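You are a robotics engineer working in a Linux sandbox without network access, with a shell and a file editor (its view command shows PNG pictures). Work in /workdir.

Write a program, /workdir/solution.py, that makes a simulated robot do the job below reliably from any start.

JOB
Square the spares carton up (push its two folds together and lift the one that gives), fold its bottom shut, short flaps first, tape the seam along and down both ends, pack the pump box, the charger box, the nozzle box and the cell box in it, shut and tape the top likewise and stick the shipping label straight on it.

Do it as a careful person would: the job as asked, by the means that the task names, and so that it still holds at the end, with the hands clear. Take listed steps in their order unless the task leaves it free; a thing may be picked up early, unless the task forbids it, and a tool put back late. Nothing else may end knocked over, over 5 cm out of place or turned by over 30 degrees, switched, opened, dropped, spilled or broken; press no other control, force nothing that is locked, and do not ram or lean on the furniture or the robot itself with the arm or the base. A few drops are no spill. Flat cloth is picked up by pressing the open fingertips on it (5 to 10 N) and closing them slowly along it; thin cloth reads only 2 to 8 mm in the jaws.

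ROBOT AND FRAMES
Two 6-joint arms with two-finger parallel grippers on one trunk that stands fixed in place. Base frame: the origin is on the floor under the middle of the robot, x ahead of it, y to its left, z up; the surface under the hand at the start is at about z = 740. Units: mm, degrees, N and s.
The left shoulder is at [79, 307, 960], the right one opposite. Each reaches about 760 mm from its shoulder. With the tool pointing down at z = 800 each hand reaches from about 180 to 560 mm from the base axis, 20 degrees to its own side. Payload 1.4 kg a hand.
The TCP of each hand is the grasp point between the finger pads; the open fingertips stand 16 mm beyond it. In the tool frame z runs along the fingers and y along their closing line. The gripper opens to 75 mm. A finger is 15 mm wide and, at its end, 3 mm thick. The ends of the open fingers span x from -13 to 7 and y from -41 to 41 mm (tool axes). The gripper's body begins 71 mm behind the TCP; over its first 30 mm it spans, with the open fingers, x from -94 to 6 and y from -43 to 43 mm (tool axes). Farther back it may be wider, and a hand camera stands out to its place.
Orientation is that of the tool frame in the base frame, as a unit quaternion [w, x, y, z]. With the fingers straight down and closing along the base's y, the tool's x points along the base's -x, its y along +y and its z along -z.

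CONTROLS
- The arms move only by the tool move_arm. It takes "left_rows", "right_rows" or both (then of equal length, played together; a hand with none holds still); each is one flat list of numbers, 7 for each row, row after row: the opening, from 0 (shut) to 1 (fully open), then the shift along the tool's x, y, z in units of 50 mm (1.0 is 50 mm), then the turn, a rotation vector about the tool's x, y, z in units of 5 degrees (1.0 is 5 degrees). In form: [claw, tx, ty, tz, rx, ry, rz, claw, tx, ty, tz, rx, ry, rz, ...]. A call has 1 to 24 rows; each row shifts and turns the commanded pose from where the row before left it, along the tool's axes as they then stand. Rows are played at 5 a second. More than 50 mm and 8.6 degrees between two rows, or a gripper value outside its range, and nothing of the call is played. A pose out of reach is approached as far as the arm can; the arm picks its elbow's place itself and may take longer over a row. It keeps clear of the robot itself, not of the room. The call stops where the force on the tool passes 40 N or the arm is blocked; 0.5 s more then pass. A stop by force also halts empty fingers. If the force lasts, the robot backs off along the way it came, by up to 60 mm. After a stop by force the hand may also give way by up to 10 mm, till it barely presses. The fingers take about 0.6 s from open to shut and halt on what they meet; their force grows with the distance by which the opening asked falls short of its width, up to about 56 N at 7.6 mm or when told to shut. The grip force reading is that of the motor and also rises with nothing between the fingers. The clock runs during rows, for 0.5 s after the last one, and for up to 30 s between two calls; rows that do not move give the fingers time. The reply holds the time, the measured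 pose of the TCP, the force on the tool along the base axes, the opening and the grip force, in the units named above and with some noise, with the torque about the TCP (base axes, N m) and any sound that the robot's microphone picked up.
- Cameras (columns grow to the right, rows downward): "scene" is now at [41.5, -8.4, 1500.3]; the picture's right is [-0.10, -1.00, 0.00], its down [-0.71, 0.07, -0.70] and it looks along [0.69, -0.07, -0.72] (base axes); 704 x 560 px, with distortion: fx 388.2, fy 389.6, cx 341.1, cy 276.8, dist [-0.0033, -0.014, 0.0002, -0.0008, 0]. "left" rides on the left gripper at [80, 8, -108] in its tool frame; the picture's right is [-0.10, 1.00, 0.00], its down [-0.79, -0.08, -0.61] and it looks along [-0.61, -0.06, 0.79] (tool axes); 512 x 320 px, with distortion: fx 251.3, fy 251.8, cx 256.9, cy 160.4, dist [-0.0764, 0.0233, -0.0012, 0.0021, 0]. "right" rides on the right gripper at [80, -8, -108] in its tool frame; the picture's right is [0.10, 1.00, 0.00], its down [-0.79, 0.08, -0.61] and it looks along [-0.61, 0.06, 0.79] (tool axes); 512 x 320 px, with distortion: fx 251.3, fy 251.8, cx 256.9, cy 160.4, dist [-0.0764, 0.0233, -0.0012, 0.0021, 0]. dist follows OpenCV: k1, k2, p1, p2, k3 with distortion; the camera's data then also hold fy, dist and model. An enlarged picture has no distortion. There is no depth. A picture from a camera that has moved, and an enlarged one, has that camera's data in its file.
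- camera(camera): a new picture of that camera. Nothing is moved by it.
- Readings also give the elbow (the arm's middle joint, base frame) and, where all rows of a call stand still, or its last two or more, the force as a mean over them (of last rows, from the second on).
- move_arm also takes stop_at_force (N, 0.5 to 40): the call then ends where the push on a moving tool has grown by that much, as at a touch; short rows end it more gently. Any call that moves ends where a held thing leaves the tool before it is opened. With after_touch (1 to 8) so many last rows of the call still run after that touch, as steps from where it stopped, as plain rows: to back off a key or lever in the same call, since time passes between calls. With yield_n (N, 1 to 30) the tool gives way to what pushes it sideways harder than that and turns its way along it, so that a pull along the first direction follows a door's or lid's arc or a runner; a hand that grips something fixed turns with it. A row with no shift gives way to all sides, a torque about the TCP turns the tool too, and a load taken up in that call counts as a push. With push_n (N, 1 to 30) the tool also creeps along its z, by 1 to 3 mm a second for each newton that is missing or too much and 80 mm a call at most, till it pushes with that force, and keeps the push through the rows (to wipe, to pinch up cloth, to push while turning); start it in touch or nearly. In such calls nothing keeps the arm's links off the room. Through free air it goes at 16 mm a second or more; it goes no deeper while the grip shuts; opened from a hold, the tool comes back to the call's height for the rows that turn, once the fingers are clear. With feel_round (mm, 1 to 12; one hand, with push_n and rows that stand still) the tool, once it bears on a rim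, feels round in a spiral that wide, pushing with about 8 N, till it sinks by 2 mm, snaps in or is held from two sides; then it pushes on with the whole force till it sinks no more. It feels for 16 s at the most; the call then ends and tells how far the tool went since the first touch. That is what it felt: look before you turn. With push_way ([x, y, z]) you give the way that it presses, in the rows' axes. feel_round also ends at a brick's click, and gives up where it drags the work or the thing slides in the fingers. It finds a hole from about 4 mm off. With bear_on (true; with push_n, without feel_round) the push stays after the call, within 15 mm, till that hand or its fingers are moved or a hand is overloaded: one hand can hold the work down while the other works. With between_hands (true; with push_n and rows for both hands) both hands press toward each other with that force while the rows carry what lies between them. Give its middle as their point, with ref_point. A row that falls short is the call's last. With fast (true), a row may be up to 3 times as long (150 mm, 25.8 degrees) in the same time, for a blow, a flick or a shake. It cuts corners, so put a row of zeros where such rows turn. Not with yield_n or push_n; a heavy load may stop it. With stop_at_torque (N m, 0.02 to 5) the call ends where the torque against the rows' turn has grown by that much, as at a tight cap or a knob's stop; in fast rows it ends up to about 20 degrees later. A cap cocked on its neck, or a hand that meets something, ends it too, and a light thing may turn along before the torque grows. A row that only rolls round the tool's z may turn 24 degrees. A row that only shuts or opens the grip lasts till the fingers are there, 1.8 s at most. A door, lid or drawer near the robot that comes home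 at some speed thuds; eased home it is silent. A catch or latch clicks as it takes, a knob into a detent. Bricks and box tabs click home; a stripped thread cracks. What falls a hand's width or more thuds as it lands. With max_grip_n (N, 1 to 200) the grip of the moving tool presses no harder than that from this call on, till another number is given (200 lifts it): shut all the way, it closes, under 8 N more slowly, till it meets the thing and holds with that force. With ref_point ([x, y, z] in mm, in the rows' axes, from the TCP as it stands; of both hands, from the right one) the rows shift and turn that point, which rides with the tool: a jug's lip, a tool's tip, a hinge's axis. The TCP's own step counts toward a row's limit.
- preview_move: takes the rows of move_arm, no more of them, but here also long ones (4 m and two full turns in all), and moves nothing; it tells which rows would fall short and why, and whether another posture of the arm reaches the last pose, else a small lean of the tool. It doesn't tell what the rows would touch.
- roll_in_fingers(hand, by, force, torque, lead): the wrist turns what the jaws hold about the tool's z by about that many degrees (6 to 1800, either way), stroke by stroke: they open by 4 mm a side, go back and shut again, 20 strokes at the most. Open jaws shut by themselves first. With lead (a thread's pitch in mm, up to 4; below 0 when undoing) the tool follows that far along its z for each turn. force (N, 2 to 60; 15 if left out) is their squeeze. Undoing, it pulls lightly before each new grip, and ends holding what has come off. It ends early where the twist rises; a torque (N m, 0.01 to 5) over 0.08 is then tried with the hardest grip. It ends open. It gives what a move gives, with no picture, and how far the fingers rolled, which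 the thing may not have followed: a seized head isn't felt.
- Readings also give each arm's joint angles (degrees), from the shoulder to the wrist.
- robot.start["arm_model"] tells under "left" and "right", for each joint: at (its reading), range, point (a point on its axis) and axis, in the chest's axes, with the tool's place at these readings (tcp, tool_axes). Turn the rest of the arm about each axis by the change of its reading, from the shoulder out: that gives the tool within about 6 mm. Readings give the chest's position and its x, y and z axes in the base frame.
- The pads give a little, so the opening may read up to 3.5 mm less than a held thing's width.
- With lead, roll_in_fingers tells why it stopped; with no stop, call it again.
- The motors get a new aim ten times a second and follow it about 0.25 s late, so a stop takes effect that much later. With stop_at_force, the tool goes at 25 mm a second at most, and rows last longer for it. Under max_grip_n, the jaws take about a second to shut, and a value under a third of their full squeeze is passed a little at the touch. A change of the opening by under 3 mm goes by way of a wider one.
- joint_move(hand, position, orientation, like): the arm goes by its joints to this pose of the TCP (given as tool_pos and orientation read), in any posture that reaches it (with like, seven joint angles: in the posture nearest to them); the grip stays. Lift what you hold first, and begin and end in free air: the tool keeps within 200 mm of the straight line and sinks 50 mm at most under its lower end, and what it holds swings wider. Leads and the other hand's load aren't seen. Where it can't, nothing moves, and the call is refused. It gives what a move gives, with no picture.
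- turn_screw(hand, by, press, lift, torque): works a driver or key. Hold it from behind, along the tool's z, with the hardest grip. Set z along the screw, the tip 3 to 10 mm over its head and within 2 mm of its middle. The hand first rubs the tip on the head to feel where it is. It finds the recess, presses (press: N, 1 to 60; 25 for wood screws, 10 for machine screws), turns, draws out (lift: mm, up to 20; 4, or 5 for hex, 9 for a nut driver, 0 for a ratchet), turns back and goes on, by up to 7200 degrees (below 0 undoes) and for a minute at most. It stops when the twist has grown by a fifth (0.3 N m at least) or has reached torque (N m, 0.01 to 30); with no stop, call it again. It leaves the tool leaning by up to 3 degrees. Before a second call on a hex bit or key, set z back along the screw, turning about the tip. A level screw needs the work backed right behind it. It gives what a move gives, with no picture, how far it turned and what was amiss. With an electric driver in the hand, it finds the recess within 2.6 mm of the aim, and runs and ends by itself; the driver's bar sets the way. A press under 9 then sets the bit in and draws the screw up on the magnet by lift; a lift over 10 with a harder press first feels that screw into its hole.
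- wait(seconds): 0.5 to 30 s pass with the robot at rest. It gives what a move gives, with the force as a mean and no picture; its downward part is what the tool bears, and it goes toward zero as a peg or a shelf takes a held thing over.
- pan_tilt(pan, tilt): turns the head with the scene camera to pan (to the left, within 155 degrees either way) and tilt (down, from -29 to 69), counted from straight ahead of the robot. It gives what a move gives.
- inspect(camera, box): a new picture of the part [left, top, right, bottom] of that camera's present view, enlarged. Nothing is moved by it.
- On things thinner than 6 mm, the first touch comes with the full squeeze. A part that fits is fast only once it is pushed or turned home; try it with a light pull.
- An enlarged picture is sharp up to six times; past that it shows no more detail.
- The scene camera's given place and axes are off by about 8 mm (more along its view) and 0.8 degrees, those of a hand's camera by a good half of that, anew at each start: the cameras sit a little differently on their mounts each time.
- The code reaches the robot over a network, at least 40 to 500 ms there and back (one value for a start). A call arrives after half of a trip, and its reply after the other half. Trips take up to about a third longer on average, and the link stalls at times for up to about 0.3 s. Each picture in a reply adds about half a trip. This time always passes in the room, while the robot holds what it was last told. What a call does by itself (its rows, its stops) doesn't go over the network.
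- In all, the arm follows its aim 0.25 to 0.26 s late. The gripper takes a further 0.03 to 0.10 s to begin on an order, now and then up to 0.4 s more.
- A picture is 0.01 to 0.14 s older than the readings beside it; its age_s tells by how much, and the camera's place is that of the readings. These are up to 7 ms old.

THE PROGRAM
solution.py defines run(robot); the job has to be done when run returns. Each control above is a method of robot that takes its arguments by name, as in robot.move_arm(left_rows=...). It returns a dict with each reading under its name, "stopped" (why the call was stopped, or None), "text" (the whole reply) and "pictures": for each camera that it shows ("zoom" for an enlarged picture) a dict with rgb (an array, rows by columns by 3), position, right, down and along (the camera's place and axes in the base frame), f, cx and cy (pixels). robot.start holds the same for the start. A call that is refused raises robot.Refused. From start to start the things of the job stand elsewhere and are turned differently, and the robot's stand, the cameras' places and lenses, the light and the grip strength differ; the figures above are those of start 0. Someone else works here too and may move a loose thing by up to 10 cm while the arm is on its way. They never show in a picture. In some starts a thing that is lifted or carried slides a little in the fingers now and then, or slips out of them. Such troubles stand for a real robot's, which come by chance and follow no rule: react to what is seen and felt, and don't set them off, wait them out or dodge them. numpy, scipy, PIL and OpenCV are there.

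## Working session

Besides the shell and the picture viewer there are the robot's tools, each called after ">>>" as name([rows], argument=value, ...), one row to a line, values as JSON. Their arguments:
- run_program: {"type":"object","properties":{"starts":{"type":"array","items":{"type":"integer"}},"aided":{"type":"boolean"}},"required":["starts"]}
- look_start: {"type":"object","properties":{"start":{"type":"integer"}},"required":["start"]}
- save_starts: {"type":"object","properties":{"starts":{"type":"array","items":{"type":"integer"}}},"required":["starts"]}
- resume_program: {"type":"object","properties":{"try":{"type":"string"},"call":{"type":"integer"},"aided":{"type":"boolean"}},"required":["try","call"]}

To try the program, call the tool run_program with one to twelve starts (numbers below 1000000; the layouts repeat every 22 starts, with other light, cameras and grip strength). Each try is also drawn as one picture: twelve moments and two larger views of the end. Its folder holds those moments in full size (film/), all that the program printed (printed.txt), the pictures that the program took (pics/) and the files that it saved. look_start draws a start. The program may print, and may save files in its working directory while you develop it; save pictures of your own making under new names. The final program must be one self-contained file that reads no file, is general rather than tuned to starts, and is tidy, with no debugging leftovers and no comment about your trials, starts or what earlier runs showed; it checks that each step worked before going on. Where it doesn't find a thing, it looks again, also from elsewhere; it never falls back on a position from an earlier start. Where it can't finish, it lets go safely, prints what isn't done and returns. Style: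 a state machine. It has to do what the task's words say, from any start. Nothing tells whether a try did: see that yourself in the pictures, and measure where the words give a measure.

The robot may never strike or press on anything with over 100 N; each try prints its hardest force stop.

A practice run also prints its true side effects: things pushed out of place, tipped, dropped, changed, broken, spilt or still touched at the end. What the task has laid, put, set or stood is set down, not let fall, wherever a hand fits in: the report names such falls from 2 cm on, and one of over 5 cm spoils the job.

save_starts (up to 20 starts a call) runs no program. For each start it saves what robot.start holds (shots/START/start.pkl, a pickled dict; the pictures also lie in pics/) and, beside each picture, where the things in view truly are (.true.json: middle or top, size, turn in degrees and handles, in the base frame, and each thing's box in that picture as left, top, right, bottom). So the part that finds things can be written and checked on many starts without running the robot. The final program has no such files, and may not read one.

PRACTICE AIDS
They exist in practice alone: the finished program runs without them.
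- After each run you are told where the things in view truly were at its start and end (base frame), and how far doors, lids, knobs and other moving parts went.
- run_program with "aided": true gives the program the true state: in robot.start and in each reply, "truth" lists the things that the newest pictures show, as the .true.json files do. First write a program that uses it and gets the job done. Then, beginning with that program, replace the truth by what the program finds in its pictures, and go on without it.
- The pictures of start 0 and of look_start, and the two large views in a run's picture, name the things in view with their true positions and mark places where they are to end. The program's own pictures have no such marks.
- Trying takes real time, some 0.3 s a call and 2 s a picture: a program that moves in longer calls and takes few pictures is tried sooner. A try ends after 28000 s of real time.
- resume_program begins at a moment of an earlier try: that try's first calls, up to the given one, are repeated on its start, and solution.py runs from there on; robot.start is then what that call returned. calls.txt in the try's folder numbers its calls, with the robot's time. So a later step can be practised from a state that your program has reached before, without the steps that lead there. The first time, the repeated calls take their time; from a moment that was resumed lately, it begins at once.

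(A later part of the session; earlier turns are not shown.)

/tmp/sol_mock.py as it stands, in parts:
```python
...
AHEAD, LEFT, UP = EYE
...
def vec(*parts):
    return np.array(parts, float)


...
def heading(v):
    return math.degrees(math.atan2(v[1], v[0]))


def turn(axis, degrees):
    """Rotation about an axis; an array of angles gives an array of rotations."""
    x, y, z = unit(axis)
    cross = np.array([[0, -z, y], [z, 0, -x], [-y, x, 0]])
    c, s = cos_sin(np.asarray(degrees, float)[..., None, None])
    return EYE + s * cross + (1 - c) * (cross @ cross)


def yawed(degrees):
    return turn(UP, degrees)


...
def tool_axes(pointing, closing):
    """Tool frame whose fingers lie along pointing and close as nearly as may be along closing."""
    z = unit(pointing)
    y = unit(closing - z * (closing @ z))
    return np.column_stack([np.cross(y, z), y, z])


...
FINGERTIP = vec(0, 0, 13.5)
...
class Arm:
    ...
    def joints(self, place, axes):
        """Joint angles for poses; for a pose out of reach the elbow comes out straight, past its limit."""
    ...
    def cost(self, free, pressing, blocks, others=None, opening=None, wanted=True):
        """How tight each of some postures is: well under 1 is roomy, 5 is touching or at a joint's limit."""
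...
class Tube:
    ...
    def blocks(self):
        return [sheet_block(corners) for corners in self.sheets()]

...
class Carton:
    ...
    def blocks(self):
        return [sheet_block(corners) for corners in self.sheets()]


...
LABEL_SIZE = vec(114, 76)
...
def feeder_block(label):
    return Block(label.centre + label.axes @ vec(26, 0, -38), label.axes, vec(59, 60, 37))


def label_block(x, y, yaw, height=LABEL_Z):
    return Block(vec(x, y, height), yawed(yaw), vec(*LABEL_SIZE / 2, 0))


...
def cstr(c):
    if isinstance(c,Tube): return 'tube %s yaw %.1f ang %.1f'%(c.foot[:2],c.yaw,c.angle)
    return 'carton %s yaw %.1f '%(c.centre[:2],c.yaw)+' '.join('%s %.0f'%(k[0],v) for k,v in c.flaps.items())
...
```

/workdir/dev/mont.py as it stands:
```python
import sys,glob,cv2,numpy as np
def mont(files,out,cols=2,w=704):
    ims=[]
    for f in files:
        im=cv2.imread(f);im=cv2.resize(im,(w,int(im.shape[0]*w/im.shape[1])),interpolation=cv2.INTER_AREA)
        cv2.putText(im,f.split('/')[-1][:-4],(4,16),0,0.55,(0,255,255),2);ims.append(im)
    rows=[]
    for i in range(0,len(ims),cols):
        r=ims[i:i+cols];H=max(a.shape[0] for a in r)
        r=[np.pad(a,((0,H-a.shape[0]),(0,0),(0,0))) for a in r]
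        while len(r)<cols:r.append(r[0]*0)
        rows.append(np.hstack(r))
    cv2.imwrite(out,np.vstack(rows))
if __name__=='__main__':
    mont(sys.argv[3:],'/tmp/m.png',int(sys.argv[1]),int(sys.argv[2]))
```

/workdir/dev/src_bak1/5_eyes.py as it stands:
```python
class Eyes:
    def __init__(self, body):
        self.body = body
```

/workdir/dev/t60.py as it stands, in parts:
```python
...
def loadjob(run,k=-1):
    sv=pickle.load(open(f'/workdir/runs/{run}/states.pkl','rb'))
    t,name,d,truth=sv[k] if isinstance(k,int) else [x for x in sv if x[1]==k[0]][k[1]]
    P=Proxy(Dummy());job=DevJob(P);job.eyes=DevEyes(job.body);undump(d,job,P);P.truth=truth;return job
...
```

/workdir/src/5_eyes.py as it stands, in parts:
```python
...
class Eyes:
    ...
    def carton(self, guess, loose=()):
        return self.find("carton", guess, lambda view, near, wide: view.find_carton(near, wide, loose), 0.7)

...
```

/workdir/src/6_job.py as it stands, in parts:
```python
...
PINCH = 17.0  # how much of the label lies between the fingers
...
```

```bash
cd /workdir; grep -n "== tape" runs/085_start0/log.txt | head -3; tail -60 runs/085_start0/log.txt | cut -c1-170
```

```text
134:== tape 808
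160:== tape 935
179:== tape 1023
== check_tape 1094
  see carton [ 416.4 -275.3] yaw 29.5 l 89 r 91 f 51 n 54 err [-5 -5  0 -4 -1 -2  1]
  tape [-1.  -0.8 -0.9 -1.  -1. ]
the seam is not taped all along
== fold_long 1094
  see carton [ 416.2 -274.6] yaw 29.3 l 89 r 91 f 52 n 53 err [-5 -4 -1 -4 -1 -1  0]
== fetch_gun 1094
red(-4 2 2)     grip gun 21.8 r[ 0.2  0.3 -0.5] [346.0, -314.0, 876.0] y-60 t90 fbf=52.7 rbf=91.8
== tape 1108
  see carton [ 416.7 -275.4] yaw 29.6 l 89 r 91 f 52 n 52 err [-4 -5  0 -4 -1 -1  0]
  gun seen-model roller [-1.9 -1.4  1.3] rot [-0.3  0.3 -0. ] true-seen [ 3.7 -0.1  2.9]
  plan hold l 0.20 (-63,40)-(-63,40)
    hold 0 l[ 0.3 -0.4 -0.8] r[-0.9 -0.1 -0.6] [346.0, -314.0, 876.0] y-60 t90 bbf=53.3 fbf=52.7 lbf=92.9 lw=87.7 rbf=91.8
    hold 1 l[ 0.   0.1 -5.1] r[-0.7 -0.1 -0.7] [346.0, -313.0, 876.0] y-60 t90 bbf=73.4 fbf=71.4 lbf=92.9 lw=87.7 rbf=91.8
  !! stop 1139.6 stopped in row 15 (left hand): the arm was blocked (hand on something outsi [-0.7, 1.0, 1.8] [0.1, -0.1, -2.6]
  !! stop 1144.5 stopped in row 19 (left hand): the arm was blocked (hand on something outsi [0.7, -0.3, 2.3] [0.2, -0.9, -3.9]
tape: stopped in row 19 (left hand): the arm was blocked (hand on something outside); the commanded pose is now the measured one
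== put_gun_down 1166
    load gun r[ 0.  -0.1 -1.3] [339.0, -307.0, 876.0] y-62 t90 fbf=52.7 rbf=91.7
== check_tape 1180
  see carton [ 410.7 -270.5] yaw 28.2 l 89 r 91 f 53 n 52 err [-5 -4  0 -4 -1 -1 -1]
  tape [-1.  -0.9 -0.9 -1.  -1. ]
the seam is not taped all along
== fold_long 1180
  see carton [ 410.7 -270.7] yaw 28.1 l 89 r 91 f 52 n 53 err [-5 -4  0 -4 -1 -1  0]
== fetch_gun 1180
red(-4 3 1)     grip gun 21.8 r[ 0.2  0.5 -0.4] [339.0, -307.0, 876.0] y-62 t90 fbf=52.7 rbf=91.7
== tape 1196
  see carton [ 410.4 -270.2] yaw 28.3 l 89 r 91 f 52 n 51 err [-5 -4  0 -4 -1 -1 -1]
  gun seen-model roller [ 0.  -3.7  0.5] rot [-0.7  0.1 -0.2] true-seen [3.1 1.7 5.3]
  plan hold l 0.10 (-64,47)-(-64,47)
    hold 0 l[ 0.   0.  -0.6] r[-0.3  0.1 -0.6] [339.0, -307.0, 876.0] y-62 t90 bbf=53.4 fbf=52.7 lbf=92.9 lw=87.7 rbf=91.7
    hold 1 l[ 0.6 -0.5 -5.3] r[-0.3  0.1 -0.6] [339.0, -307.0, 876.0] y-62 t90 bbf=71.3 fbf=68.5 lbf=92.9 lw=87.7 rbf=91.7
    hold 2 l[  1.9  -3.1 -16.4] r[-0.3  0.1 -0.6] [339.0, -307.0, 876.0] y-62 t90 bbf=90.3 fbf=90.3 lbf=92.9 lw=87.7 rbf=91.7
  see carton [ 409.2 -270.1] yaw 28.4 l 89 r 91 f 90 n 90 err [-6 -4  0 -4 -1  0  0]
    roll -160 -50 -25 0 0 | 0 -159 -46 | F [ 0.6  0.2 -0.6] sh 0 0 0 | ao -0 -0 -2  [339.0, -307.0, 876.0] y-6
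    roll -160 -50 -25 0 0 | 1 -159 -45 | F [ 1.   0.3 -0.9] sh 0 0 0 | ao -0 -1 -4  [339.0, -307.0, 876.0] y-6
    roll -132 -50 -25 5 0 | -0 -135 -49 | F [ 0.3  5.6 -1.6] sh 0 -2 0 | ao -0 -1 -5 rip [339.0, -307.0, 876.0] y-6
    roll -132 -50 -25 5 0 | -1 -134 -50 | F [ 0.2  5.5 -1.4] sh 0 -2 0 | ao 0 -1 -5  [339.0, -307.0, 876.0] y-6
    roll -132 -28 -25 5 0 | -1 -134 -33 | F [-0.2  5.2 -0.3] sh 0 -2 0 | ao 1 -1 -3 rip [339.0, -307.0, 876.0] y-6
    roll -132 -7 -25 5 0 | -0 -129 -2 | F [ 0.5  5.3 -1.6] sh 0 -1 0 | ao 1 -1 -5 rip [339.0, -307.0, 876.0] y-6
    roll -140 -6 -25 0 0 | 3 -139 -6 | F [-0.1 -0.1 -0.6] sh 0 -1 0 | ao -1 -2 -5  [339.0, -307.0, 876.0] y-6
    roll -140 21 -22 0 0 | -1 -141 16 | F [ 0.4 -0.3  0.1] sh 0 -1 0 | ao 0 -2 -3  [339.0, -307.0, 876.0] y-6
    roll -108 23 -8 0 0 | 2 -111 22 | F [-0.8 -0.2 -0.3] sh 0 -1 0 | ao -1 -1 -2  [339.0, -307.0, 876.0] y-6
    roll -108 11 0 0 -5 | -5 -107 4 | F [ 0.6 -0.  -4.2] sh 0 -1 -6 | ao 1 -2 -2  [339.0, -307.0, 876.0] y-6
    roll -108 11 0 0 -8 | -2 -108 4 | F [ 1.2 -0.1 -8.2] sh 0 -1 -7 | ao 2 -2 -2  [339.0, -307.0, 876.0] y-6
    roll -80 11 0 0 -8 | 4 -98 4 | F [ 0.2  0.7 -7.4] sh 0 -1 -7 | ao 0 4 -2 rip [339.0, -307.0, 876.0] y-6
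    roll -50 11 0 0 -8 | 3 -63 4 | F [ 0.1  0.7 -7.3] sh 0 -1 -7 | ao -1 10 -2 rip [339.0, -307.0, 876.0] y-6
  plan  l 0.79 (-103,27)-(-103,27)
    anchor 0 l[ -0.4  -0.4 -16.5] r[-0.2  0.4 -6.6] [336.0, -308.0, 876.0] y-62 t90 bbf=90.3 fbf=90.3 lbf=92.9 lw=87.7 rbf=91.7
    roll -15 11 0 0 -8 | 2 -17 4 | F [-0.4  0.5 -7.3] sh 0 -1 -7 | ao -2 11 -2 rip [336.0, -308.0, 876.0] y-6
    roll 20 11 5 0 -8 | 0 22 4 | F [-0.2  0.4 -7.3] sh 0 -1 -7 | ao -2 9 -2 rip [336.0, -308.0, 876.0] y-6
    roll 55 11 15 0 -8 | -0 58 4 | F [-0.2  0.4 -7.4] sh 0 -1 -7 | ao -2 7 -2 rip [336.0, -308.0, 876.0] y-6
    roll 85 11 29 0 -8 | 0 89 7 | F [ 0.1  0.2 -8.2] sh 0 -1 -6 | ao -2 5 -2 rip, rip [336.0, -308.0, 876.0] y-6
    roll 105 11 41 0 -7 | -3 105 6 | F [ 0.7 -0.2 -7.9] sh 0 -1 -6 | ao -1 5 -2 rip [337.0, -308.0, 876.0] y-6
    roll 110 17 45 0 0 | -1 113 10 | F [-0.4  0.3  0.2] sh 0 -1 -6 | ao -0 3 -1  [337.0, -308.0, 876.0] y-6
    roll 143 15 50 0 0 | -3 141 10 | F [ 0.9 -0.5 -0.7] sh 0 -1 -6 | ao 1 3 -2  [337.0, -308.0, 876.0] y-6
  !! right hand out of reach, approached as far as the arm can: row 2 (row 2: the arm would meet the other arm; short by 5.0 mm and 0.0 degrees)
tape: a pose was out of reach
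HALT
```

```bash
cd /workdir; grep -n "label" runs/085_start5/log.txt | head -8 | cut -c1-220;  grep -n "label" runs/085_start3/log.txt | head -5 | cut -c1-220; grep -n "def label" -A32 src/5_eyes.py; grep -n "def still_there" -A12 src/5_eyes.py; ls runs/085_start5/film
```

```text
410:red[673 -541 1] == fetch_label 2101
411:shi(-31 -793 -2)   plan label l 1000000.00 (0,11)-(0,11)
412:fetch_label: the label is out of reach
413:== fetch_label 2101
414:shi(-31 -789 -3)   plan label l 1000000.00 (0,11)-(0,11)
415:fetch_label: the label is out of reach
416:== fetch_label 2101
417:shi(-31 -791 -3)   plan label l 1000000.00 (-1,11)-(-1,11)
408:red[521 -602 12] == fetch_label 2349
409:shi(-15 -6 -1)   plan label l 18.91 (0,17)-(0,17)
410:fetch_label: the label is out of reach
411:== fetch_label 2349
412:shi(-15 -6 -1)   plan label l 18.91 (0,17)-(0,17)
440:    def label(self, guess):
441-        return self.on_table("label", guess, View.find_label, 0.8)
442-
443-    def stuck_label(self, carton):
444-        return self.find("label", carton, lambda view, *_: view.find_stuck_label(carton), 0.7)
445-
446-    def box(self, name, guess, but=()):
447-        return self.on_table(f"{name} box", guess, lambda view: view.find_box(name), 0.5, but)
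448-
449-    def packed_box(self, name, guess, carton):
450-        """A box in the open carton, as far as the near side lets it be seen; None if there is none."""
451-        view = self.view(box_corners(guess), 70)
452-        near = [carton.flap_sheet("near"), carton.wall_sheet("near")]
453-        view.clear *= view.outline([np.vstack(carton.sheets())]) * (1 - cv2.dilate(view.outline(near), np.ones((15, 15))))
454-        box, sure = view.find_box(name, guess.centre[2] - guess.half[2])
455-        return box if sure > 0.4 else None
456-
457-    def table(self):
458-        """The leaflet's foot, and the corners of the part of the table that is in view."""
459-        for head in HEADS:
460-            self.tone = None
461-            view = self.view(WHOLE_TABLE, 0, head)
462-            leaflet, sure = view.find_leaflet()
463-            if sure > 0.35:
464-                self.table_top = view.find_table(*leaflet[:2])
465-                return leaflet, self.table_top
466-        raise Unseen("the leaflet is not to be seen")
467-
468-    def sight(self, arm, on_table=False):
469-        """Notes where the camera sees an arm's shut fingertips."""
470-        self.body.wait(0.5)
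471-        view = self.view(arm.tip()[None], 60)
472-        pixel, sure = view.find_fingertip(*arm.pose())
409:    def still_there(self, label):
410-        view = self.view(box_corners(label))
411-        return view.share(view.filled(view.white()), [box_corners(label)]) > 0.5
412-
413-    def tube(self, guess):
414-        return self.find("carton", guess, View.find_tube, 0.72)
415-
416-    def carton(self, guess, loose=()):
417-        return self.find("carton", guess, lambda view, near, wide: view.find_carton(near, wide, loose), 0.7)
418-
419-    def on_table(self, what, guess, finder, least, but=()):
420-        """Finds a small thing on the table; but lists things that are not to be mistaken for it."""
421-        def find_there(view, *_):
00_0s.png
01_50s.png
02_99s.png
03_208s.png
04_325s.png
05_505s.png
06_702s.png
07_867s.png
08_1072s.png
09_1464s.png
10_1801s.png
11_2105s.png
```

```bash
cd /workdir; sed -n 130,200p runs/085_start0/log.txt | cut -c1-170 | grep -v "roll -1[346]"
```

```text
red[539 -654 12]     grip gun 21.8 r[0.4 0.4 0.3] [359.0, -309.0, 876.0] y-63 t90 fbf=39.3 rbf=92
    load gun r[ 0.5 -0.3 -1.9] [359.0, -309.0, 876.0] y-63 t90 fbf=39.3 rbf=92
== fetch_gun 796
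red(-5 3 2)     grip gun 21.8 r[ 1.   0.4 -1.1] [359.0, -309.0, 876.0] y-63 t90 fbf=39.3 rbf=92
== tape 808
  see carton [ 431.  -274.5] yaw 26.9 l 89 r 91 f 51 n 40 err [-5 -5  0 -4 -1 -1  0]
  gun seen-model roller [-4.2 -1.6  1.5] rot [-0.1  0.8 -1.3] true-seen [3.4 1.1 2.7]
  plan hold l 0.18 (-65,40)-(-65,40)
    hold 0 l[ 0.4 -0.6 -0.7] r[-1.4  0.2 -0.4] [359.0, -309.0, 876.0] y-63 t90 bbf=51.4 fbf=39.3 lbf=93 lw=87.7 rbf=92
    hold 1 l[ 1.1 -0.5 -6.4] r[-1.4  0.2 -0.4] [358.0, -310.0, 876.0] y-63 t90 bbf=69 fbf=59.4 lbf=93 lw=87.7 rbf=92
  !! stop 839.8 stopped in row 15 (left hand): the arm was blocked (hand on something outsi [-0.2, 1.3, 1.3] [0.9, -0.9, -2.1]
  !! stop 844.9 stopped in row 20 (left hand): the arm was blocked (hand on something outsi [-2.2, 1.1, 1.0] [-0.7, -0.5, -2.6]
tape: stopped in row 20 (left hand): the arm was blocked (hand on something outside); the commanded pose is now the measured one
== put_gun_down 866
    load gun r[ 0.2 -0.2 -1.5] [348.0, -299.0, 876.0] y-65 t90 fbf=49.6 rbf=92
== check_tape 880
  see carton [ 421.8 -267.8] yaw 24.6 l 89 r 91 f 52 n 50 err [-5 -5  0 -4 -1 -2  0]
  tape [-1.  -0.9 -0.7 -1.  -1. ]
the seam is not taped all along
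== fold_long 880
  see carton [ 422. -268.] yaw 24.6 l 89 r 91 f 52 n 51 err [-5 -6  0 -4 -1 -2  1]
  plan swivel l 0.02 (-74,9)-(-74,9) r 0.35 (63,29)-(63,29)
    swivel 0 l[ 0.9 -2.  -0.3] r[-0.4  0.5  0.2] [349.0, -300.0, 876.0] y-65 t90 bbf=53.3 fbf=49.6 lbf=93 lw=87.9 rbf=92
    swivel 1 l[ 0.7 -1.4 -0.5] r[-0.6  0.7 -0.1] [351.0, -308.0, 876.0] y-63 t90 bbf=53.3 fbf=49.6 lbf=93 lw=88.6 rbf=91.9
    swivel 2 l[ 1.7 -3.3 -1.1] r[-0.6  0.7  0. ] [353.0, -314.0, 876.0] y-61 t90 bbf=53.3 fbf=49.6 lbf=93 lw=89.2 rbf=91.9
    swivel 3 l[ 1.1 -1.9 -0.7] r[-0.3  0.9 -0.1] [355.0, -322.0, 876.0] y-59 t90 bbf=53.2 fbf=49.6 lbf=93 lw=89.8 rbf=91.8
== fold_long 920
  see carton [ 423.5 -278.5] yaw 30.7 l 89 r 91 f 53 n 49 err [-6 -1  0 -4 -1  0 -1]
== fetch_gun 920
red(-4 3 2)     grip gun 21.8 r[-0.2  0.4 -0.1] [355.0, -322.0, 876.0] y-59 t90 fbf=49.6 rbf=91.8
== tape 935
  see carton [ 423.4 -278.9] yaw 30.6 l 89 r 91 f 53 n 49 err [-6 -2  0 -4 -1  0  0]
  gun seen-model roller [-1.2 -3.6  0.8] rot [-0.6  0.1  0. ] true-seen [3.3 0.6 4.1]
  plan hold l 0.21 (-60,40)-(-60,40)
    hold 0 l[ 0.3 -0.4 -0.4] r[-1.   0.1 -0.7] [355.0, -322.0, 876.0] y-59 t90 bbf=53.2 fbf=49.6 lbf=93 lw=89.8 rbf=91.8
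    hold 1 l[ 0.1  0.2 -5. ] r[-1.   0.1 -0.7] [355.0, -322.0, 876.0] y-59 t90 bbf=73.1 fbf=72 lbf=93 lw=89.8 rbf=91.8
  !! stop 965.7 stopped in row 15 (left hand): the arm was blocked (hand on something outsi [-2.0, 3.0, 2.0] [0.1, 0.1, -3.2]
  !! stop 970.8 stopped in row 20 (left hand): the arm was blocked (hand on something outsi [-0.8, 1.3, 1.5] [-0.7, -0.3, -3.2]
tape: stopped in row 20 (left hand): the arm was blocked (hand on something outside); the commanded pose is now the measured one
== put_gun_down 993
    load gun r[-0.2 -0.3 -1.1] [355.0, -322.0, 876.0] y-59 t90 fbf=52.7 rbf=91.8
== check_tape 1006
  see carton [ 423.7 -280.4] yaw 30.7 l 89 r 91 f 53 n 54 err [-6 -3  0 -4 -1 -1  1]
  tape [-1.  -0.8 -0.9 -1.  -1. ]
the seam is not taped all along
== fold_long 1006
  see carton [ 424.3 -280.5] yaw 30.5 l 89 r 91 f 52 n 52 err [-5 -3  0 -4 -1 -1 -1]
== fetch_gun 1006
red(-5 3 2)     grip gun 21.8 r[ 0.1  0.3 -0.1] [355.0, -322.0, 876.0] y-59 t90 fbf=52.7 rbf=91.8
== tape 1023
  see carton [ 424.1 -280.3] yaw 30.6 l 89 r 91 f 53 n 52 err [-5 -3  0 -4 -1  0  0]
  gun seen-model roller [-4.9 -1.2  1.6] rot [0.3 0.6 0.2] true-seen [2.6 0.9 3.6]
  plan hold l 0.21 (-61,40)-(-61,40)
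    hold 0 l[ 0.3 -0.2 -0.4] r[-0.7 -0.1 -0.7] [355.0, -322.0, 876.0] y-59 t90 bbf=53.4 fbf=52.7 lbf=93 lw=88.9 rbf=91.8
    hold 1 l[ 0.1 -0.1 -5.2] r[-0.9 -0.2 -0.6] [355.0, -322.0, 876.0] y-59 t90 bbf=72.3 fbf=71.7 lbf=93 lw=88.9 rbf=91.8
  !! stop 1054.0 stopped in row 15 (left hand): the arm was blocked (hand on something outsi [0.2, 1.5, 2.0] [0.3, -0.8, -1.4]
  !! stop 1059.1 stopped in row 20 (left hand): the arm was blocked (hand on something outsi [0.1, 1.0, 2.4] [-0.3, -0.3, -3.0]
tape: stopped in row 20 (left hand): the arm was blocked (hand on something outside); the commanded pose is now the measured one
== put_gun_down 1080
    load gun r[-0.1  0.1 -1.3] [346.0, -314.0, 876.0] y-60 t90 fbf=52.7 rbf=91.8
== check_tape 1094
  see carton [ 416.4 -275.3] yaw 29.5 l 89 r 91 f 51 n 54 err [-5 -5  0 -4 -1 -2  1]
  tape [-1.  -0.8 -0.9 -1.  -1. ]
the seam is not taped all along
== fold_long 1094
  see carton [ 416.2 -274.6] yaw 29.3 l 89 r 91 f 52 n 53 err [-5 -4 -1 -4 -1 -1  0]
== fetch_gun 1094
red(-4 2 2)     grip gun 21.8 r[ 0.2  0.3 -0.5] [346.0, -314.0, 876.0] y-60 t90 fbf=52.7 rbf=91.8
== tape 1108
  see carton [ 416.7 -275.4] yaw 29.6 l 89 r 91 f 52 n 52 err [-4 -5  0 -4 -1 -1  0]
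  gun seen-model roller [-1.9 -1.4  1.3] rot [-0.3  0.3 -0. ] true-seen [ 3.7 -0.1  2.9]
```

```bash
cd /workdir; sed -n 340,440p src/5_eyes.py; grep -n "def find_label" -A28 src/5_eyes.py; grep -n "shi(" runs/085_start*/log.txt | grep -o "085_start[0-9]*\|shi([^)]*)" | paste -sd' ' | sed 's/085_/\n/g' | awk '{a[$1]=a[$1]" "$2" "$3" "$4} END{for(k in a)print k,a[k]}'
```

```text
def poses_near(x, y, yaw, wide):
    steps = range(-240, 241, 60) if wide else (-40, 0, 40)
    return [(x + dx, y + dy, yaw + turned) for dx in steps for dy in steps for turned in (-20, 0, 20)]


def solids_of(thing):
    return [box_corners(block) for block in blocks_of(thing)]


class Eyes:
    """The head camera: aims enlarged pictures, finds things in them, and calibrates itself and the arms."""

    def __init__(self, body):
        self.body = body
        self.mount = np.zeros(6)  # how far the camera is shifted and turned from where it is said to be
        self.tone = self.head = self.wide = self.table_top = None
        self.sightings = []

    def turn_head(self, head):
        if head != self.head:
            self.head = head
            self.body.take(self.body.robot.pan_tilt(pan=head[0], tilt=head[1]))
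            self.body.wait(0.5)
            self.wide = View(self.body.robot.camera(camera="scene")["pictures"]["scene"], self.mount, (0, 0, 0))

    def view(self, points, margin=50.0, head=HEAD, hide_loads=True):
        """A new picture that shows some points with a margin round them."""
        self.turn_head(head)
        pixels, whole = self.wide.pixels(points, self.mount), vec(*self.wide.light.shape[::-1])
        size = np.ptp(pixels, axis=0) + 2 * margin * self.wide.scale(points).max()
        size = whole * np.clip((size / whole).max(), 1 / 6, 1)
        corner = np.clip((pixels.min(0) + pixels.max(0) - size) / 2, 0, whole - size)
        reply = self.body.robot.inspect(camera="scene", box=np.append(corner, corner + size).astype(int).tolist())
        view = View(reply["pictures"]["zoom"], self.mount, self.tone)
        self.tone = view.tone
        for arm in self.body.arms:
            view.hide(arm.balls(loaded=hide_loads)[0])
        return view

    def find(self, what, guess, finder, least):
        """Looks closely where a thing should be; failing that all over the table, also with the head turned.

        finder takes a view, a guess and whether to search widely; least is how sure it has to be.
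        """
        for head, region in ([(HEAD, None)] if guess else []) + SEARCH:
            thing = guess if region is None else finder(self.view(region, 0, head), guess, True)[0]
            for _ in range(2):
                if thing is None:
                    break
                points = np.vstack(solids_of(thing))
                view = self.view(points, head=head)
                thing, sure = finder(view, thing, False)
                if sure > least and np.linalg.norm(np.vstack(solids_of(thing)).mean(0) - points.mean(0)) < 40:
                    return thing
        raise Unseen(f"the {what} is not to be seen")

    def missing(self, things):
        """The names of those things in whose place bare table has come to light."""
        shapes = {name: gun_red_parts(thing.centre, thing.axes) if isinstance(thing, Gun) else
                  thing.sheets()[4:] if isinstance(thing, Carton) else solids_of(thing) for name, thing in things.items()}
        view = self.view(np.vstack(sum(shapes.values(), [])), 20)
        bare = cv2.erode((view.bare() > 0.3) * view.clear, np.ones((5, 5)))
        return [name for name, solids in shapes.items()
                if view.cover(bare, solids) > min(0.2 * view.outline(solids).sum(), 2500 * view.scale(solids[0][0]) ** 2)]

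    def taped(self, carton):
        view = self.view(np.vstack(carton.sheets()))
        return min(view.share(view.coloured("tape"), [patch]) for patch in carton.seam_patches()) > 0.5

    def still_there(self, label):
        view = self.view(box_corners(label))
        return view.share(view.filled(view.white()), [box_corners(label)]) > 0.5

    def tube(self, guess):
        return self.find("carton", guess, View.find_tube, 0.72)

    def carton(self, guess, loose=()):
        return self.find("carton", guess, lambda view, near, wide: view.find_carton(near, wide, loose), 0.7)

    def on_table(self, what, guess, finder, least, but=()):
        """Finds a small thing on the table; but lists things that are not to be mistaken for it."""
        def find_there(view, *_):
            view.clear *= 1 - view.outline([solid for thing in but for solid in solids_of(thing)])
            view.clear *= view.outline([over_table(*(self.table_top + ((-40, -20), (130, 20))).T, 80)])
            return finder(view)

        return self.find(what, guess, find_there, least)

    def gun(self, guess):
        return self.on_table("tape gun", guess, View.find_gun, 0.6)

    def grip_on_gun(self, arm):
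        """How the gun really sits in the hand."""
        self.body.wait(0.5)
        guess = TAPING_GRIP.thing_pose(*arm.pose())
        found, sure = self.view(np.vstack(gun_tape_parts(*guess)), 45, hide_loads=False).find_held_gun(*guess)
        if sure < 0.5 or np.linalg.norm(found[0] - guess[0] + (found[1] - guess[1]) @ ROLLER) > 40:
            raise Trouble("the gun has slid in the hand")
        return TAPING_GRIP.as_found(arm.pose(), found)

    def label(self, guess):
239:    def find_label(self):
240-        """The label as it lies on its dark feeder."""
241-        paper, dark = self.filled(self.white()) * self.clear, self.dark() * self.clear
242-        on_label = paper - dark
243-
244-        def score(*pose):
245-            label = label_block(*pose)
246-            return self.cover(on_label, [box_corners(label)]) + self.cover(dark, [box_corners(feeder_block(label))]) / 2
247-
248-        starts = [(x + ahead, y + aside, yaw) for x, y in self.blobs(dark, LABEL_Z - 20, 6)
249-                  for ahead in (-45, -15) for aside in (-20, 0, 20) for yaw in range(-40, 41, 20)]
250-        if not starts:
251-            return None, -1
252-        label = label_block(*best_of(score, starts, (10, 10, 10))[0])
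253-        return label, self.share(paper, [box_corners(label)])
254-
255-    def find_leaflet(self):
256-        """The middle of the leaflet's foot, where white paper meets the table, and its yaw."""
257-        paper, brown = self.filled(self.white()) * self.clear, self.brown() * self.clear
258-
259-        def strip(x, y, yaw, reach):
260-            foot, half = vec(x, y, TABLE_Z), yawed(yaw) @ LEFT * 210
261-            return [sheet(foot - half, foot + half, yawed(yaw) @ reach)]
262-
263-        def score(*pose):
264-            return self.cover(paper, strip(*pose, vec(14, 0, 38))) + self.cover(brown, strip(*pose, -AHEAD * 45))
265-
266-        pose, _ = best_of(score, itertools.product(range(450, 850, 15), range(-450, 0, 50), (0,)), (10, 25, 3))
267-        return tuple(pose), self.share(paper, strip(*pose, vec(14, 0, 38)))
    
start0  shi(-13 -8 0) shi(-7 -3 -0) shi(-8 -1 0)
start1  shi(10 -9 1) shi(7 -7 -0) shi(3 -6 0)
start3  shi(-23 -3 -1) shi(-11 -6 -1) shi(-15 -6 -1) shi(-15 -6 -1) shi(-15 -6 -1) shi(-15 -6 -1) shi(-15 -6 -1)
start100  shi(9 10 -1) shi(7 1 -0) shi(-1 -0 -0) shi(-0 0 -0) shi(0 1 0) shi(1 2 0)
start4  shi(-1 5 0) shi(-1 -4 -0) shi(-4 -3 -1)
start101  shi(9 -5 -0) shi(-3 0 0) shi(-6 2 0) shi(-6 2 -0) shi(-7 2 0) shi(-7 2 0)
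start5  shi(12 5 -1) shi(-0 0 -0) shi(-31 -791 -4) shi(-31 -793 -2) shi(-31 -789 -3) shi(-31 -791 -3)
start102  shi(0 1 0) shi(0 7 0) shi(-6 7 0) shi(-6 7 0) shi(-2 5 1) shi(-2 5 1)
start6  shi(-18 4 -0) shi(-3 -8 -0) shi(-6 -8 -0)
start103  shi(1 6 -0) shi(-6 -0 -0) shi(-11 2 0) shi(-11 1 -0) shi(-9 2 -1) shi(-9 2 -1)
```

```bash
cd /workdir; ls runs/085_start5/pics/*zoom.png | tail -9; ls runs/085_start3/pics/*zoom.png | tail -3; tail -5 runs/085_start5/calls.txt | cut -c1-200; grep -n " 1054\.\| 1059\." runs/085_start0/calls.txt | cut -c1-300; python3 dev/mont.py 2 700 $(ls -v runs/085_start5/pics/*zoom.png | tail -3) $(ls -v runs/085_start3/pics/*zoom.png | tail -1)
```

```text
runs/085_start5/pics/962_zoom.png
runs/085_start5/pics/965_zoom.png
runs/085_start5/pics/976_zoom.png
runs/085_start5/pics/977_zoom.png
runs/085_start5/pics/980_zoom.png
runs/085_start5/pics/982_zoom.png
runs/085_start5/pics/997_zoom.png
runs/085_start5/pics/998_zoom.png
runs/085_start5/pics/999_zoom.png
runs/085_start3/pics/984_zoom.png
runs/085_start3/pics/987_zoom.png
runs/085_start3/pics/989_zoom.png
1038 2102.8 s inspect
1039 2103.5 s inspect
1040 2103.7 s inspect
1041 2104.3 s inspect
1042 2104.6 s inspect
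553:553 1054.0 s move_arm
554:554 1059.1 s move_arm
```

```bash
cd /workdir; ls -v runs/085_start5/pics/*zoom.png | tail -4; python3 dev/mont.py 2 700 $(ls -v runs/085_start5/pics/*zoom.png | tail -2) $(ls -v runs/085_start3/pics/*zoom.png | tail -1) runs/085_start5/film/00_0s.png; grep -n "shi(" runs/085_start5/log.txt | head -3 | cut -c1-250
```

```text
runs/085_start5/pics/1108_zoom.png
runs/085_start5/pics/1110_zoom.png
runs/085_start5/pics/1111_zoom.png
runs/085_start5/pics/1112_zoom.png
3:  table [ 693.  -184.6   -3.1] [ 341.  -692.6  693.   237.4] shi(12 5 -1)   see tube [ 480.6 -149.3] yaw 10.9 ang 2.5 err [ 5  6 -1  0] red[685 -557 12] pum(5 7 0) cha(9 5 -1) noz(11 7 -1) cel(9 8 0)
7:  table [ 686.6 -186.8   -2.4] [ 340.6 -698.8  686.6  229.2] shi(-0 0 -0)   see tube [ 477.2 -156. ] yaw 12.1 ang 0.5 err [ 1 -1  0 -1]
12:  table [ 679.2 -185.7   -2.3] [ 337.2 -693.7  679.2  230.3] shi(-31 -791 -4)   see tube [ 472.8 -153.2] yaw 12.4 ang 0.0 err [-3  2  0 -2]
```

View /tmp/m.png

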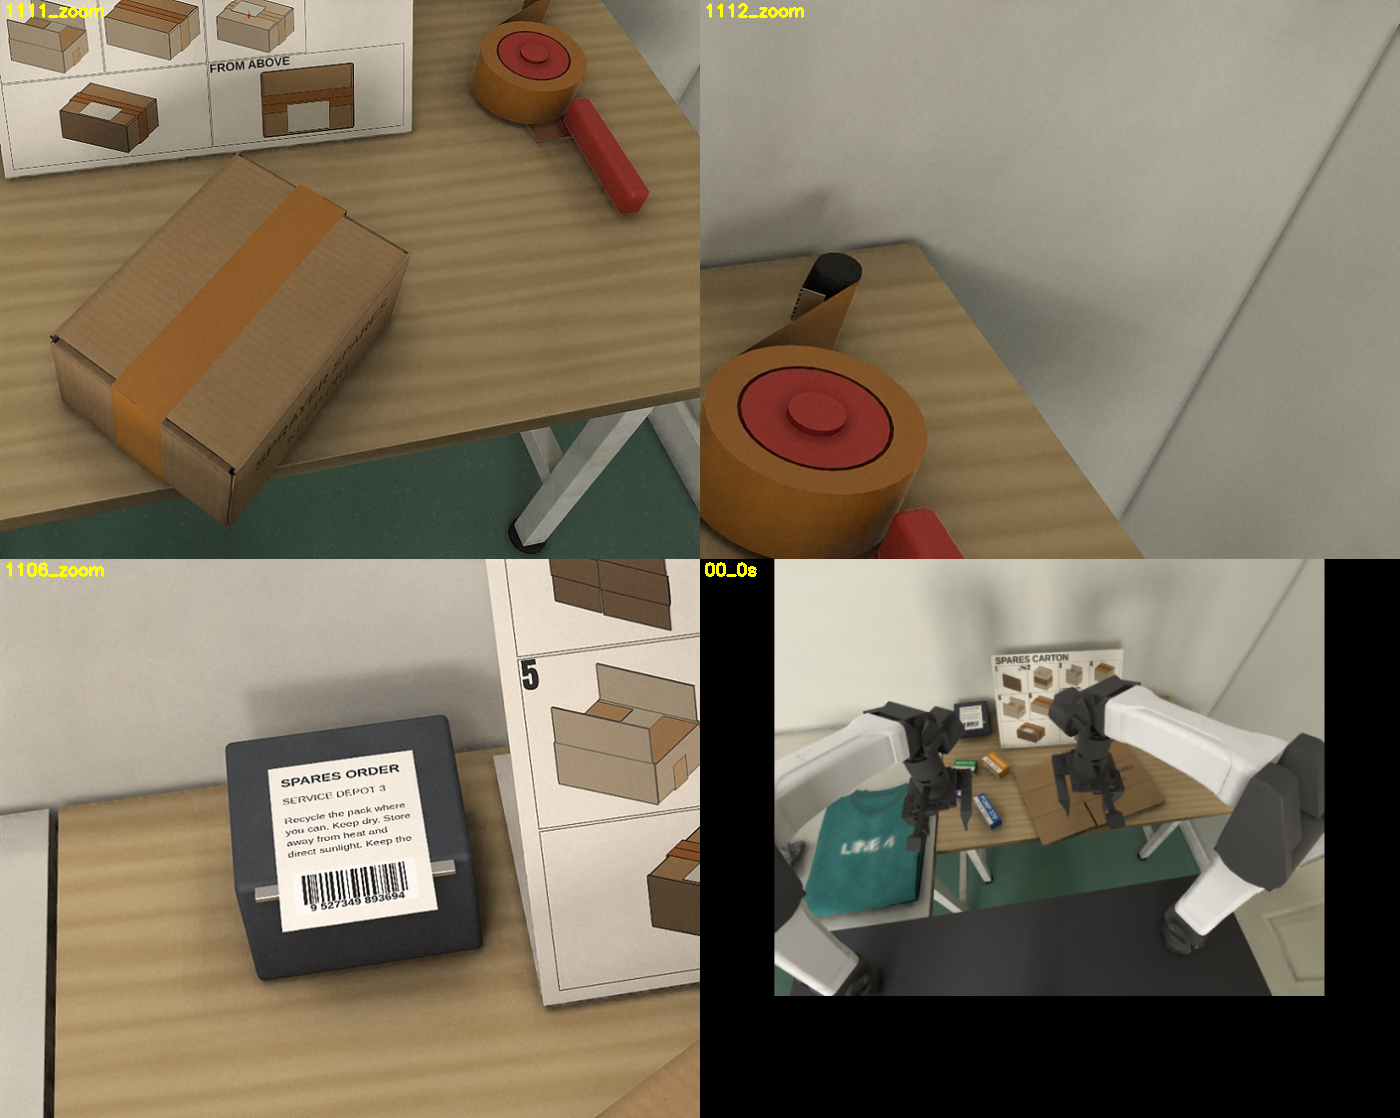

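```bash
cd /workdir; sed -n 1,135p src/5_eyes.py
```

```text
# ---------------------------------------------------------------------------------------------- seeing

HEAD = (-12.0, 50.0)  # pan and tilt
HEADS = [HEAD, (13.0, 58.0), (-37.0, 58.0)]  # for looking again from elsewhere
CAMERA_DOUBT = vec(5, 5, 8, 0.6, 0.6, 0.6)  # how far its place and its axes may be off
WOOD = vec(0.15, -0.32)  # colours are the logarithms of red and of blue over green
COLOURS = {"pump": (-0.5, 0.47), "charger": (0.4, -1.15), "nozzle": (-0.7, -0.5), "cell": (0.25, 0.65),
           "gun": (0.95, -0.2), "tape": (0.42, -0.95)}
CIRCLE = yawed(np.arange(0, 360, 15)) @ AHEAD
WHOLE_TABLE, IN_FRONT = over_table((170, 900), (-800, 400), 80), over_table((350, 530), (-500, 150), 0)
# Where the head is turned and what is enlarged, in the search for a thing.
SEARCH = [(HEAD, WHOLE_TABLE)] + [(HEAD, over_table((170, 750), (y, y + 480), 80)) for y in (-80, -440, -800)] \
    + [(head, WHOLE_TABLE) for head in HEADS[1:]]
FINGER_CONE = np.array([(x, side * y, z) for z, y, xs in ((12.2, 2.8, (-5.7, 5)), (-18, 7.7, (-34, 5.5)))
                        for x in xs for side in (1, -1)])


class Unseen(Trouble):
    """A thing was looked for and not found."""


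def soft(value, middle, width):
    """From -1 well under middle to 1 well over it."""
    return np.clip((value - middle) / width, -1, 1)


def mounted(camera, mount):
    """A camera's place and axes, shifted and turned in its own frame."""
    return camera[0] + camera[1] @ mount[:3], camera[1] @ rotation_of(mount[3:])


def climb(score, start, steps, rounds=2):
    """The numbers near start that score best, and their score."""
    best, steps = np.array(start, float), np.array(steps, float)
    for _ in range(rounds):
        simplex = np.vstack([0 * steps, np.eye(len(steps))]) - 1 / (len(steps) + 1)
        found = minimize(lambda x: -score(*(best + x * steps)), simplex[0], method="Nelder-Mead",
                         options={"initial_simplex": simplex, "xatol": 0.03, "fatol": np.inf, "maxfev": 300})
        best, steps = best + found.x * steps, -steps / 2
    return best, -found.fun


def best_of(score, starts, steps, keep=3):
    """Climbs from the few most promising of many starts."""
    starts = sorted(starts, key=lambda start: -score(*start))[:keep]
    return max((climb(score, start, steps) for start in starts), key=lambda found: found[1])


class View:
    """An enlarged picture of the head camera, as maps that are 1 for a kind of surface and -1 for others."""

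    def __init__(self, picture, mount, tone):
        self.given = np.array(picture["position"]), np.array([picture[way] for way in ("right", "down", "along")]).T
        self.place, self.axes = mounted(self.given, mount)
        self.focal, self.centre = picture["f"], vec(picture["cx"], picture["cy"])
        red, green, blue = np.log(cv2.GaussianBlur(picture["rgb"].astype(np.float32), (0, 0), 1.2) + 2).transpose(2, 0, 1)
        self.clear = np.ones(green.shape, np.float32)  # 0 where an arm may be in the way
        self.tone = tone or self.table_tone(red - green, blue - green, green)
        self.red, self.blue, self.light = red - green - self.tone[0], blue - green - self.tone[1], green - self.tone[2]
        self.warmth = self.red + 0.45 * self.blue  # card is warmer than the table, in light and in shade

    def table_tone(self, red, blue, light):
        """The picture's cast and brightness, from the table, which is the cooler of the two browns in front."""
        front = (self.outline([IN_FRONT]) > 0) & (red - blue > 0.25)
        brown = np.hypot(red - np.median(red[front]), blue - np.median(blue[front])) < 0.11
        brown &= self.outline([WHOLE_TABLE]) > 0
        warmth = (red + 0.45 * blue)[brown]
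        wood = np.abs(warmth - np.percentile(warmth, 35)) < 0.025
        red, blue, light = (float(np.median(part[brown][wood])) for part in (red, blue, light))
        return red - float(WOOD[0]), blue - float(WOOD[1]), light

    def pixels(self, points, mount=None):
        place, axes = (self.place, self.axes) if mount is None else mounted(self.given, mount)
        local = (points - place) @ axes
        return local[..., :2] / local[..., 2:] * self.focal + self.centre

    def on_plane(self, pixels, height):
        rays = np.insert((pixels - self.centre) / self.focal, 2, 1, -1) @ self.axes.T
        return self.place + rays * (height - self.place[2]) / rays[..., 2:]

    def scale(self, points):
        """Pixels to the mm."""
        return self.focal / ((points - self.place) @ self.axes[:, 2])

    def hide(self, balls):
        balls = balls[self.scale(balls[:, :3]) > 0]
        for pixel, radius in zip(self.pixels(balls[:, :3]), self.scale(balls[:, :3]) * (balls[:, 3] * 1.2 + 14)):
            cv2.circle(self.clear, np.clip(pixel, -9999, 9999).astype(int).tolist(), int(min(radius, 2000)), 0, -1)

    def coloured(self, name):
        colour = vec(*COLOURS[name])
        x, y = (colour / (colour @ colour)).tolist()
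        share = self.red * x + self.blue * y
        return np.minimum(soft(share, 0.62, 0.12), soft(0.33 * share, np.abs(self.red * y - self.blue * x), 0.08))

    def brown(self):
        return np.minimum(soft(-self.blue, 0.18, 0.05), soft(self.red, 0.04, 0.05))

    def grey(self):
        return soft(0.2, np.hypot(self.red, self.blue), 0.07)

    def white(self):
        return np.minimum(self.grey(), soft(self.light, -0.25, 0.2))

    def dark(self):
        return np.minimum(soft(0.25, np.hypot(self.red, self.blue), 0.07), soft(-self.light, 0.3, 0.2))

    def card(self):
        """Card or tape; the gun's roll, the boxes and black shade count neither way."""
        card = np.minimum(self.brown(), soft(self.warmth, 0.035, 0.02))
        return card * (np.hypot(self.red, self.blue) < 0.6) * (self.light > -2.2)

    def filled(self, weights):
        """A map with the gaps that print leaves in it filled in."""
        size = int(6 * self.scale(self.on_plane(vec(*self.light.shape[::-1]) / 2, TABLE_Z))) | 1
        return cv2.morphologyEx(weights, cv2.MORPH_CLOSE, np.ones((size, size)))

    def bare(self):
        return np.minimum(np.minimum(self.brown(), soft(0.035, self.warmth, 0.02)), soft(self.blue, -0.5, 0.05))

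    def outline(self, solids):
        """The pixels that some convex solids, each given by its corners, cover."""
        mask = np.zeros(self.clear.shape, np.uint8)
        for corners in solids:
            hull = cv2.convexHull((self.pixels(corners).clip(-9999, 9999) * 16).astype(np.int32))
            cv2.fillConvexPoly(mask, hull, 1, shift=4)
        return mask

    def cover(self, weights, solids):
        mask = self.outline(solids)
        return cv2.mean(weights, mask)[0] * cv2.countNonZero(mask)

    def share(self, weights, solids):
        """The mean of a map over what is seen of some solids."""
        return self.cover(weights * self.clear, solids) / max(self.cover(self.clear, solids), 30)
```

```bash
cd /workdir; export OMP_NUM_THREADS=1 OPENBLAS_NUM_THREADS=1; cat > dev/t70.py <<'E'
exec(open('/workdir/dev/t60.py').read().split("\nif __name__")[0])
import builtins;pr=builtins.print
for run in ('085_start3','085_start5','085_start100','085_start103'):
    job=loadjob(run,('fetch_label',0));arm=job.left;t=job.body.robot.truth['shipping label']
    label=label_block(*t['centre'][:2],t['yaw']+90) if run[-1]=='5' else job.label
    pr(run,cstr(job.carton),label.centre,heading(label.axes[:,0]),t['centre'])
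    room=job.room()[:-1]+[feeder_block(label)]+job.carton.blocks();inward=label.axes[:,0]
    tip = label.centre - inward * (LABEL_SIZE[0] / 2 - PINCH)
    for yaw in (0,-10,-20,-30):
      for side in (1,-1):
        row=[]
        for pitch in (6,12,18,24,30):
            axes = yawed(yaw)@tool_axes(turn(label.axes[:, 1], pitch) @ inward, UP * side)
            way = arm.joints(tip - axes @ FINGERTIP - inward * vec(45, 25, 0,100)[:, None]+UP*vec(0,0,0,30)[:,None], axes)
            row.append(arm.cost(way[:3], way[:3], room, opening=24).max());row.append(arm.cost(way[3:], way[3:], room, opening=0).max())
        pr(yaw,side,np.minimum(row,99))
E
python3 dev/t70.py
```

```text
085_start3 carton [ 420.8 -146.5] yaw 31.1 l 90 r 90 f 90 n 90 [700.2   4.5 815. ] -0.5879956294527592 [715.0, 10.0, 815.0]
0 1 [99.  99.  99.  18.2 18.8 20.4  1.5 27.9  1.3  6.7]
0 -1 [40.3 28.5 34.4  4.1 20.9  1.8  4.1  1.3  0.8  0.7]
-10 1 [99.  99.  99.  25.6 18.7 23.   1.6 27.9  1.4  6.7]
-10 -1 [30.2 28.7 26.2  4.1 17.1  0.6  3.6  0.2  0.6  0.1]
-20 1 [20.9 70.9 17.5 15.1  4.3 20.4  0.9 27.9  0.8  6.7]
-20 -1 [11.8 28.8 10.4  4.1  7.5  0.6  2.1  0.1  0.4  0. ]
-30 1 [ 0.3 19.   0.3 15.5  0.3 20.4  0.3 27.9  0.3  6.7]
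-30 -1 [2.5 6.5 2.2 2.  1.8 0.4 0.7 0.1 0.2 0. ]
085_start5 carton [ 447.9 -151.1] yaw 39.9 l 90 r 90 f 90 n 90 [789. 113. 815.] 2.0 [789.0, 113.0, 815.0]
0 1 [0.1 0.  0.1 0.  0.  0.  0.  0.  0.2 0. ]
0 -1 [0.  0.1 0.  0.  0.  0.  0.  0.  0.  0.1]
-10 1 [0. 0. 0. 0. 0. 0. 0. 0. 0. 0.]
-10 -1 [0.2 0.1 0.  0.  0.  0.  0.  0.  0.  0. ]
-20 1 [0.  0.1 0.  0.  0.  0.  0.  0.  0.  0. ]
-20 -1 [0.4 0.1 0.2 0.  0.1 0.  0.  0.  0.  0. ]
-30 1 [0.1 0.1 0.  0.  0.  0.  0.  0.  0.  0. ]
-30 -1 [1.4 0.1 1.1 0.  0.4 0.  0.1 0.  0.  0. ]
085_start100 carton [ 414.  -154.4] yaw 30.3 l 90 r 90 f 90 n 90 [713.5 208.  815. ] 9.761578931099736 [714.0, 208.0, 815.0]
0 1 [0.  0.1 0.  0.  0.  0.  0.  0.  0.  0. ]
0 -1 [0.3 1.2 0.  0.1 0.  0.1 0.1 0.1 0.1 0.2]
-10 1 [0.1 0.4 0.  0.  0.  0.  0.  0.  0.  0. ]
-10 -1 [0.3 1.7 0.  0.1 0.  0.  0.  0.  0.  0. ]
-20 1 [0.3 1.  0.  0.1 0.  0.  0.  0.  0.  0. ]
-20 -1 [0.3 1.3 0.  0.1 0.  0.  0.  0.  0.  0. ]
-30 1 [0.3 1.6 0.  0.1 0.  0.  0.  0.  0.  0. ]
-30 -1 [0.3 0.6 0.1 0.  0.1 0.  0.  0.  0.  0. ]
085_start103 carton [ 423.7 -191.8] yaw 33.1 l 90 r 90 f 90 n 90 [703.7  11.5 815. ] 0.05425140865648591 [715.0, 10.0, 815.0]
0 1 [99.  42.6 61.1 16.1  6.8 18.1  0.5  6.2  0.   1.2]
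0 -1 [ 0.7 28.6  0.5  4.1  0.4  0.7  0.3  0.3  0.3  0.4]
-10 1 [ 1.9 12.3  1.6 15.4  0.6 17.1  0.1  6.1  0.   1.2]
-10 -1 [ 0.5 24.5  0.4  4.   0.3  0.6  0.1  0.1  0.1  0.1]
-20 1 [0.1 3.8 0.  3.5 0.  3.3 0.  2.  0.  0.9]
-20 -1 [0.3 1.7 0.1 0.5 0.1 0.2 0.1 0.1 0.  0. ]
-30 1 [0.1 0.7 0.  0.3 0.  0.3 0.  0.3 0.  0.2]
-30 -1 [0.5 0.5 0.  0.1 0.  0.  0.  0.  0.  0. ]
```

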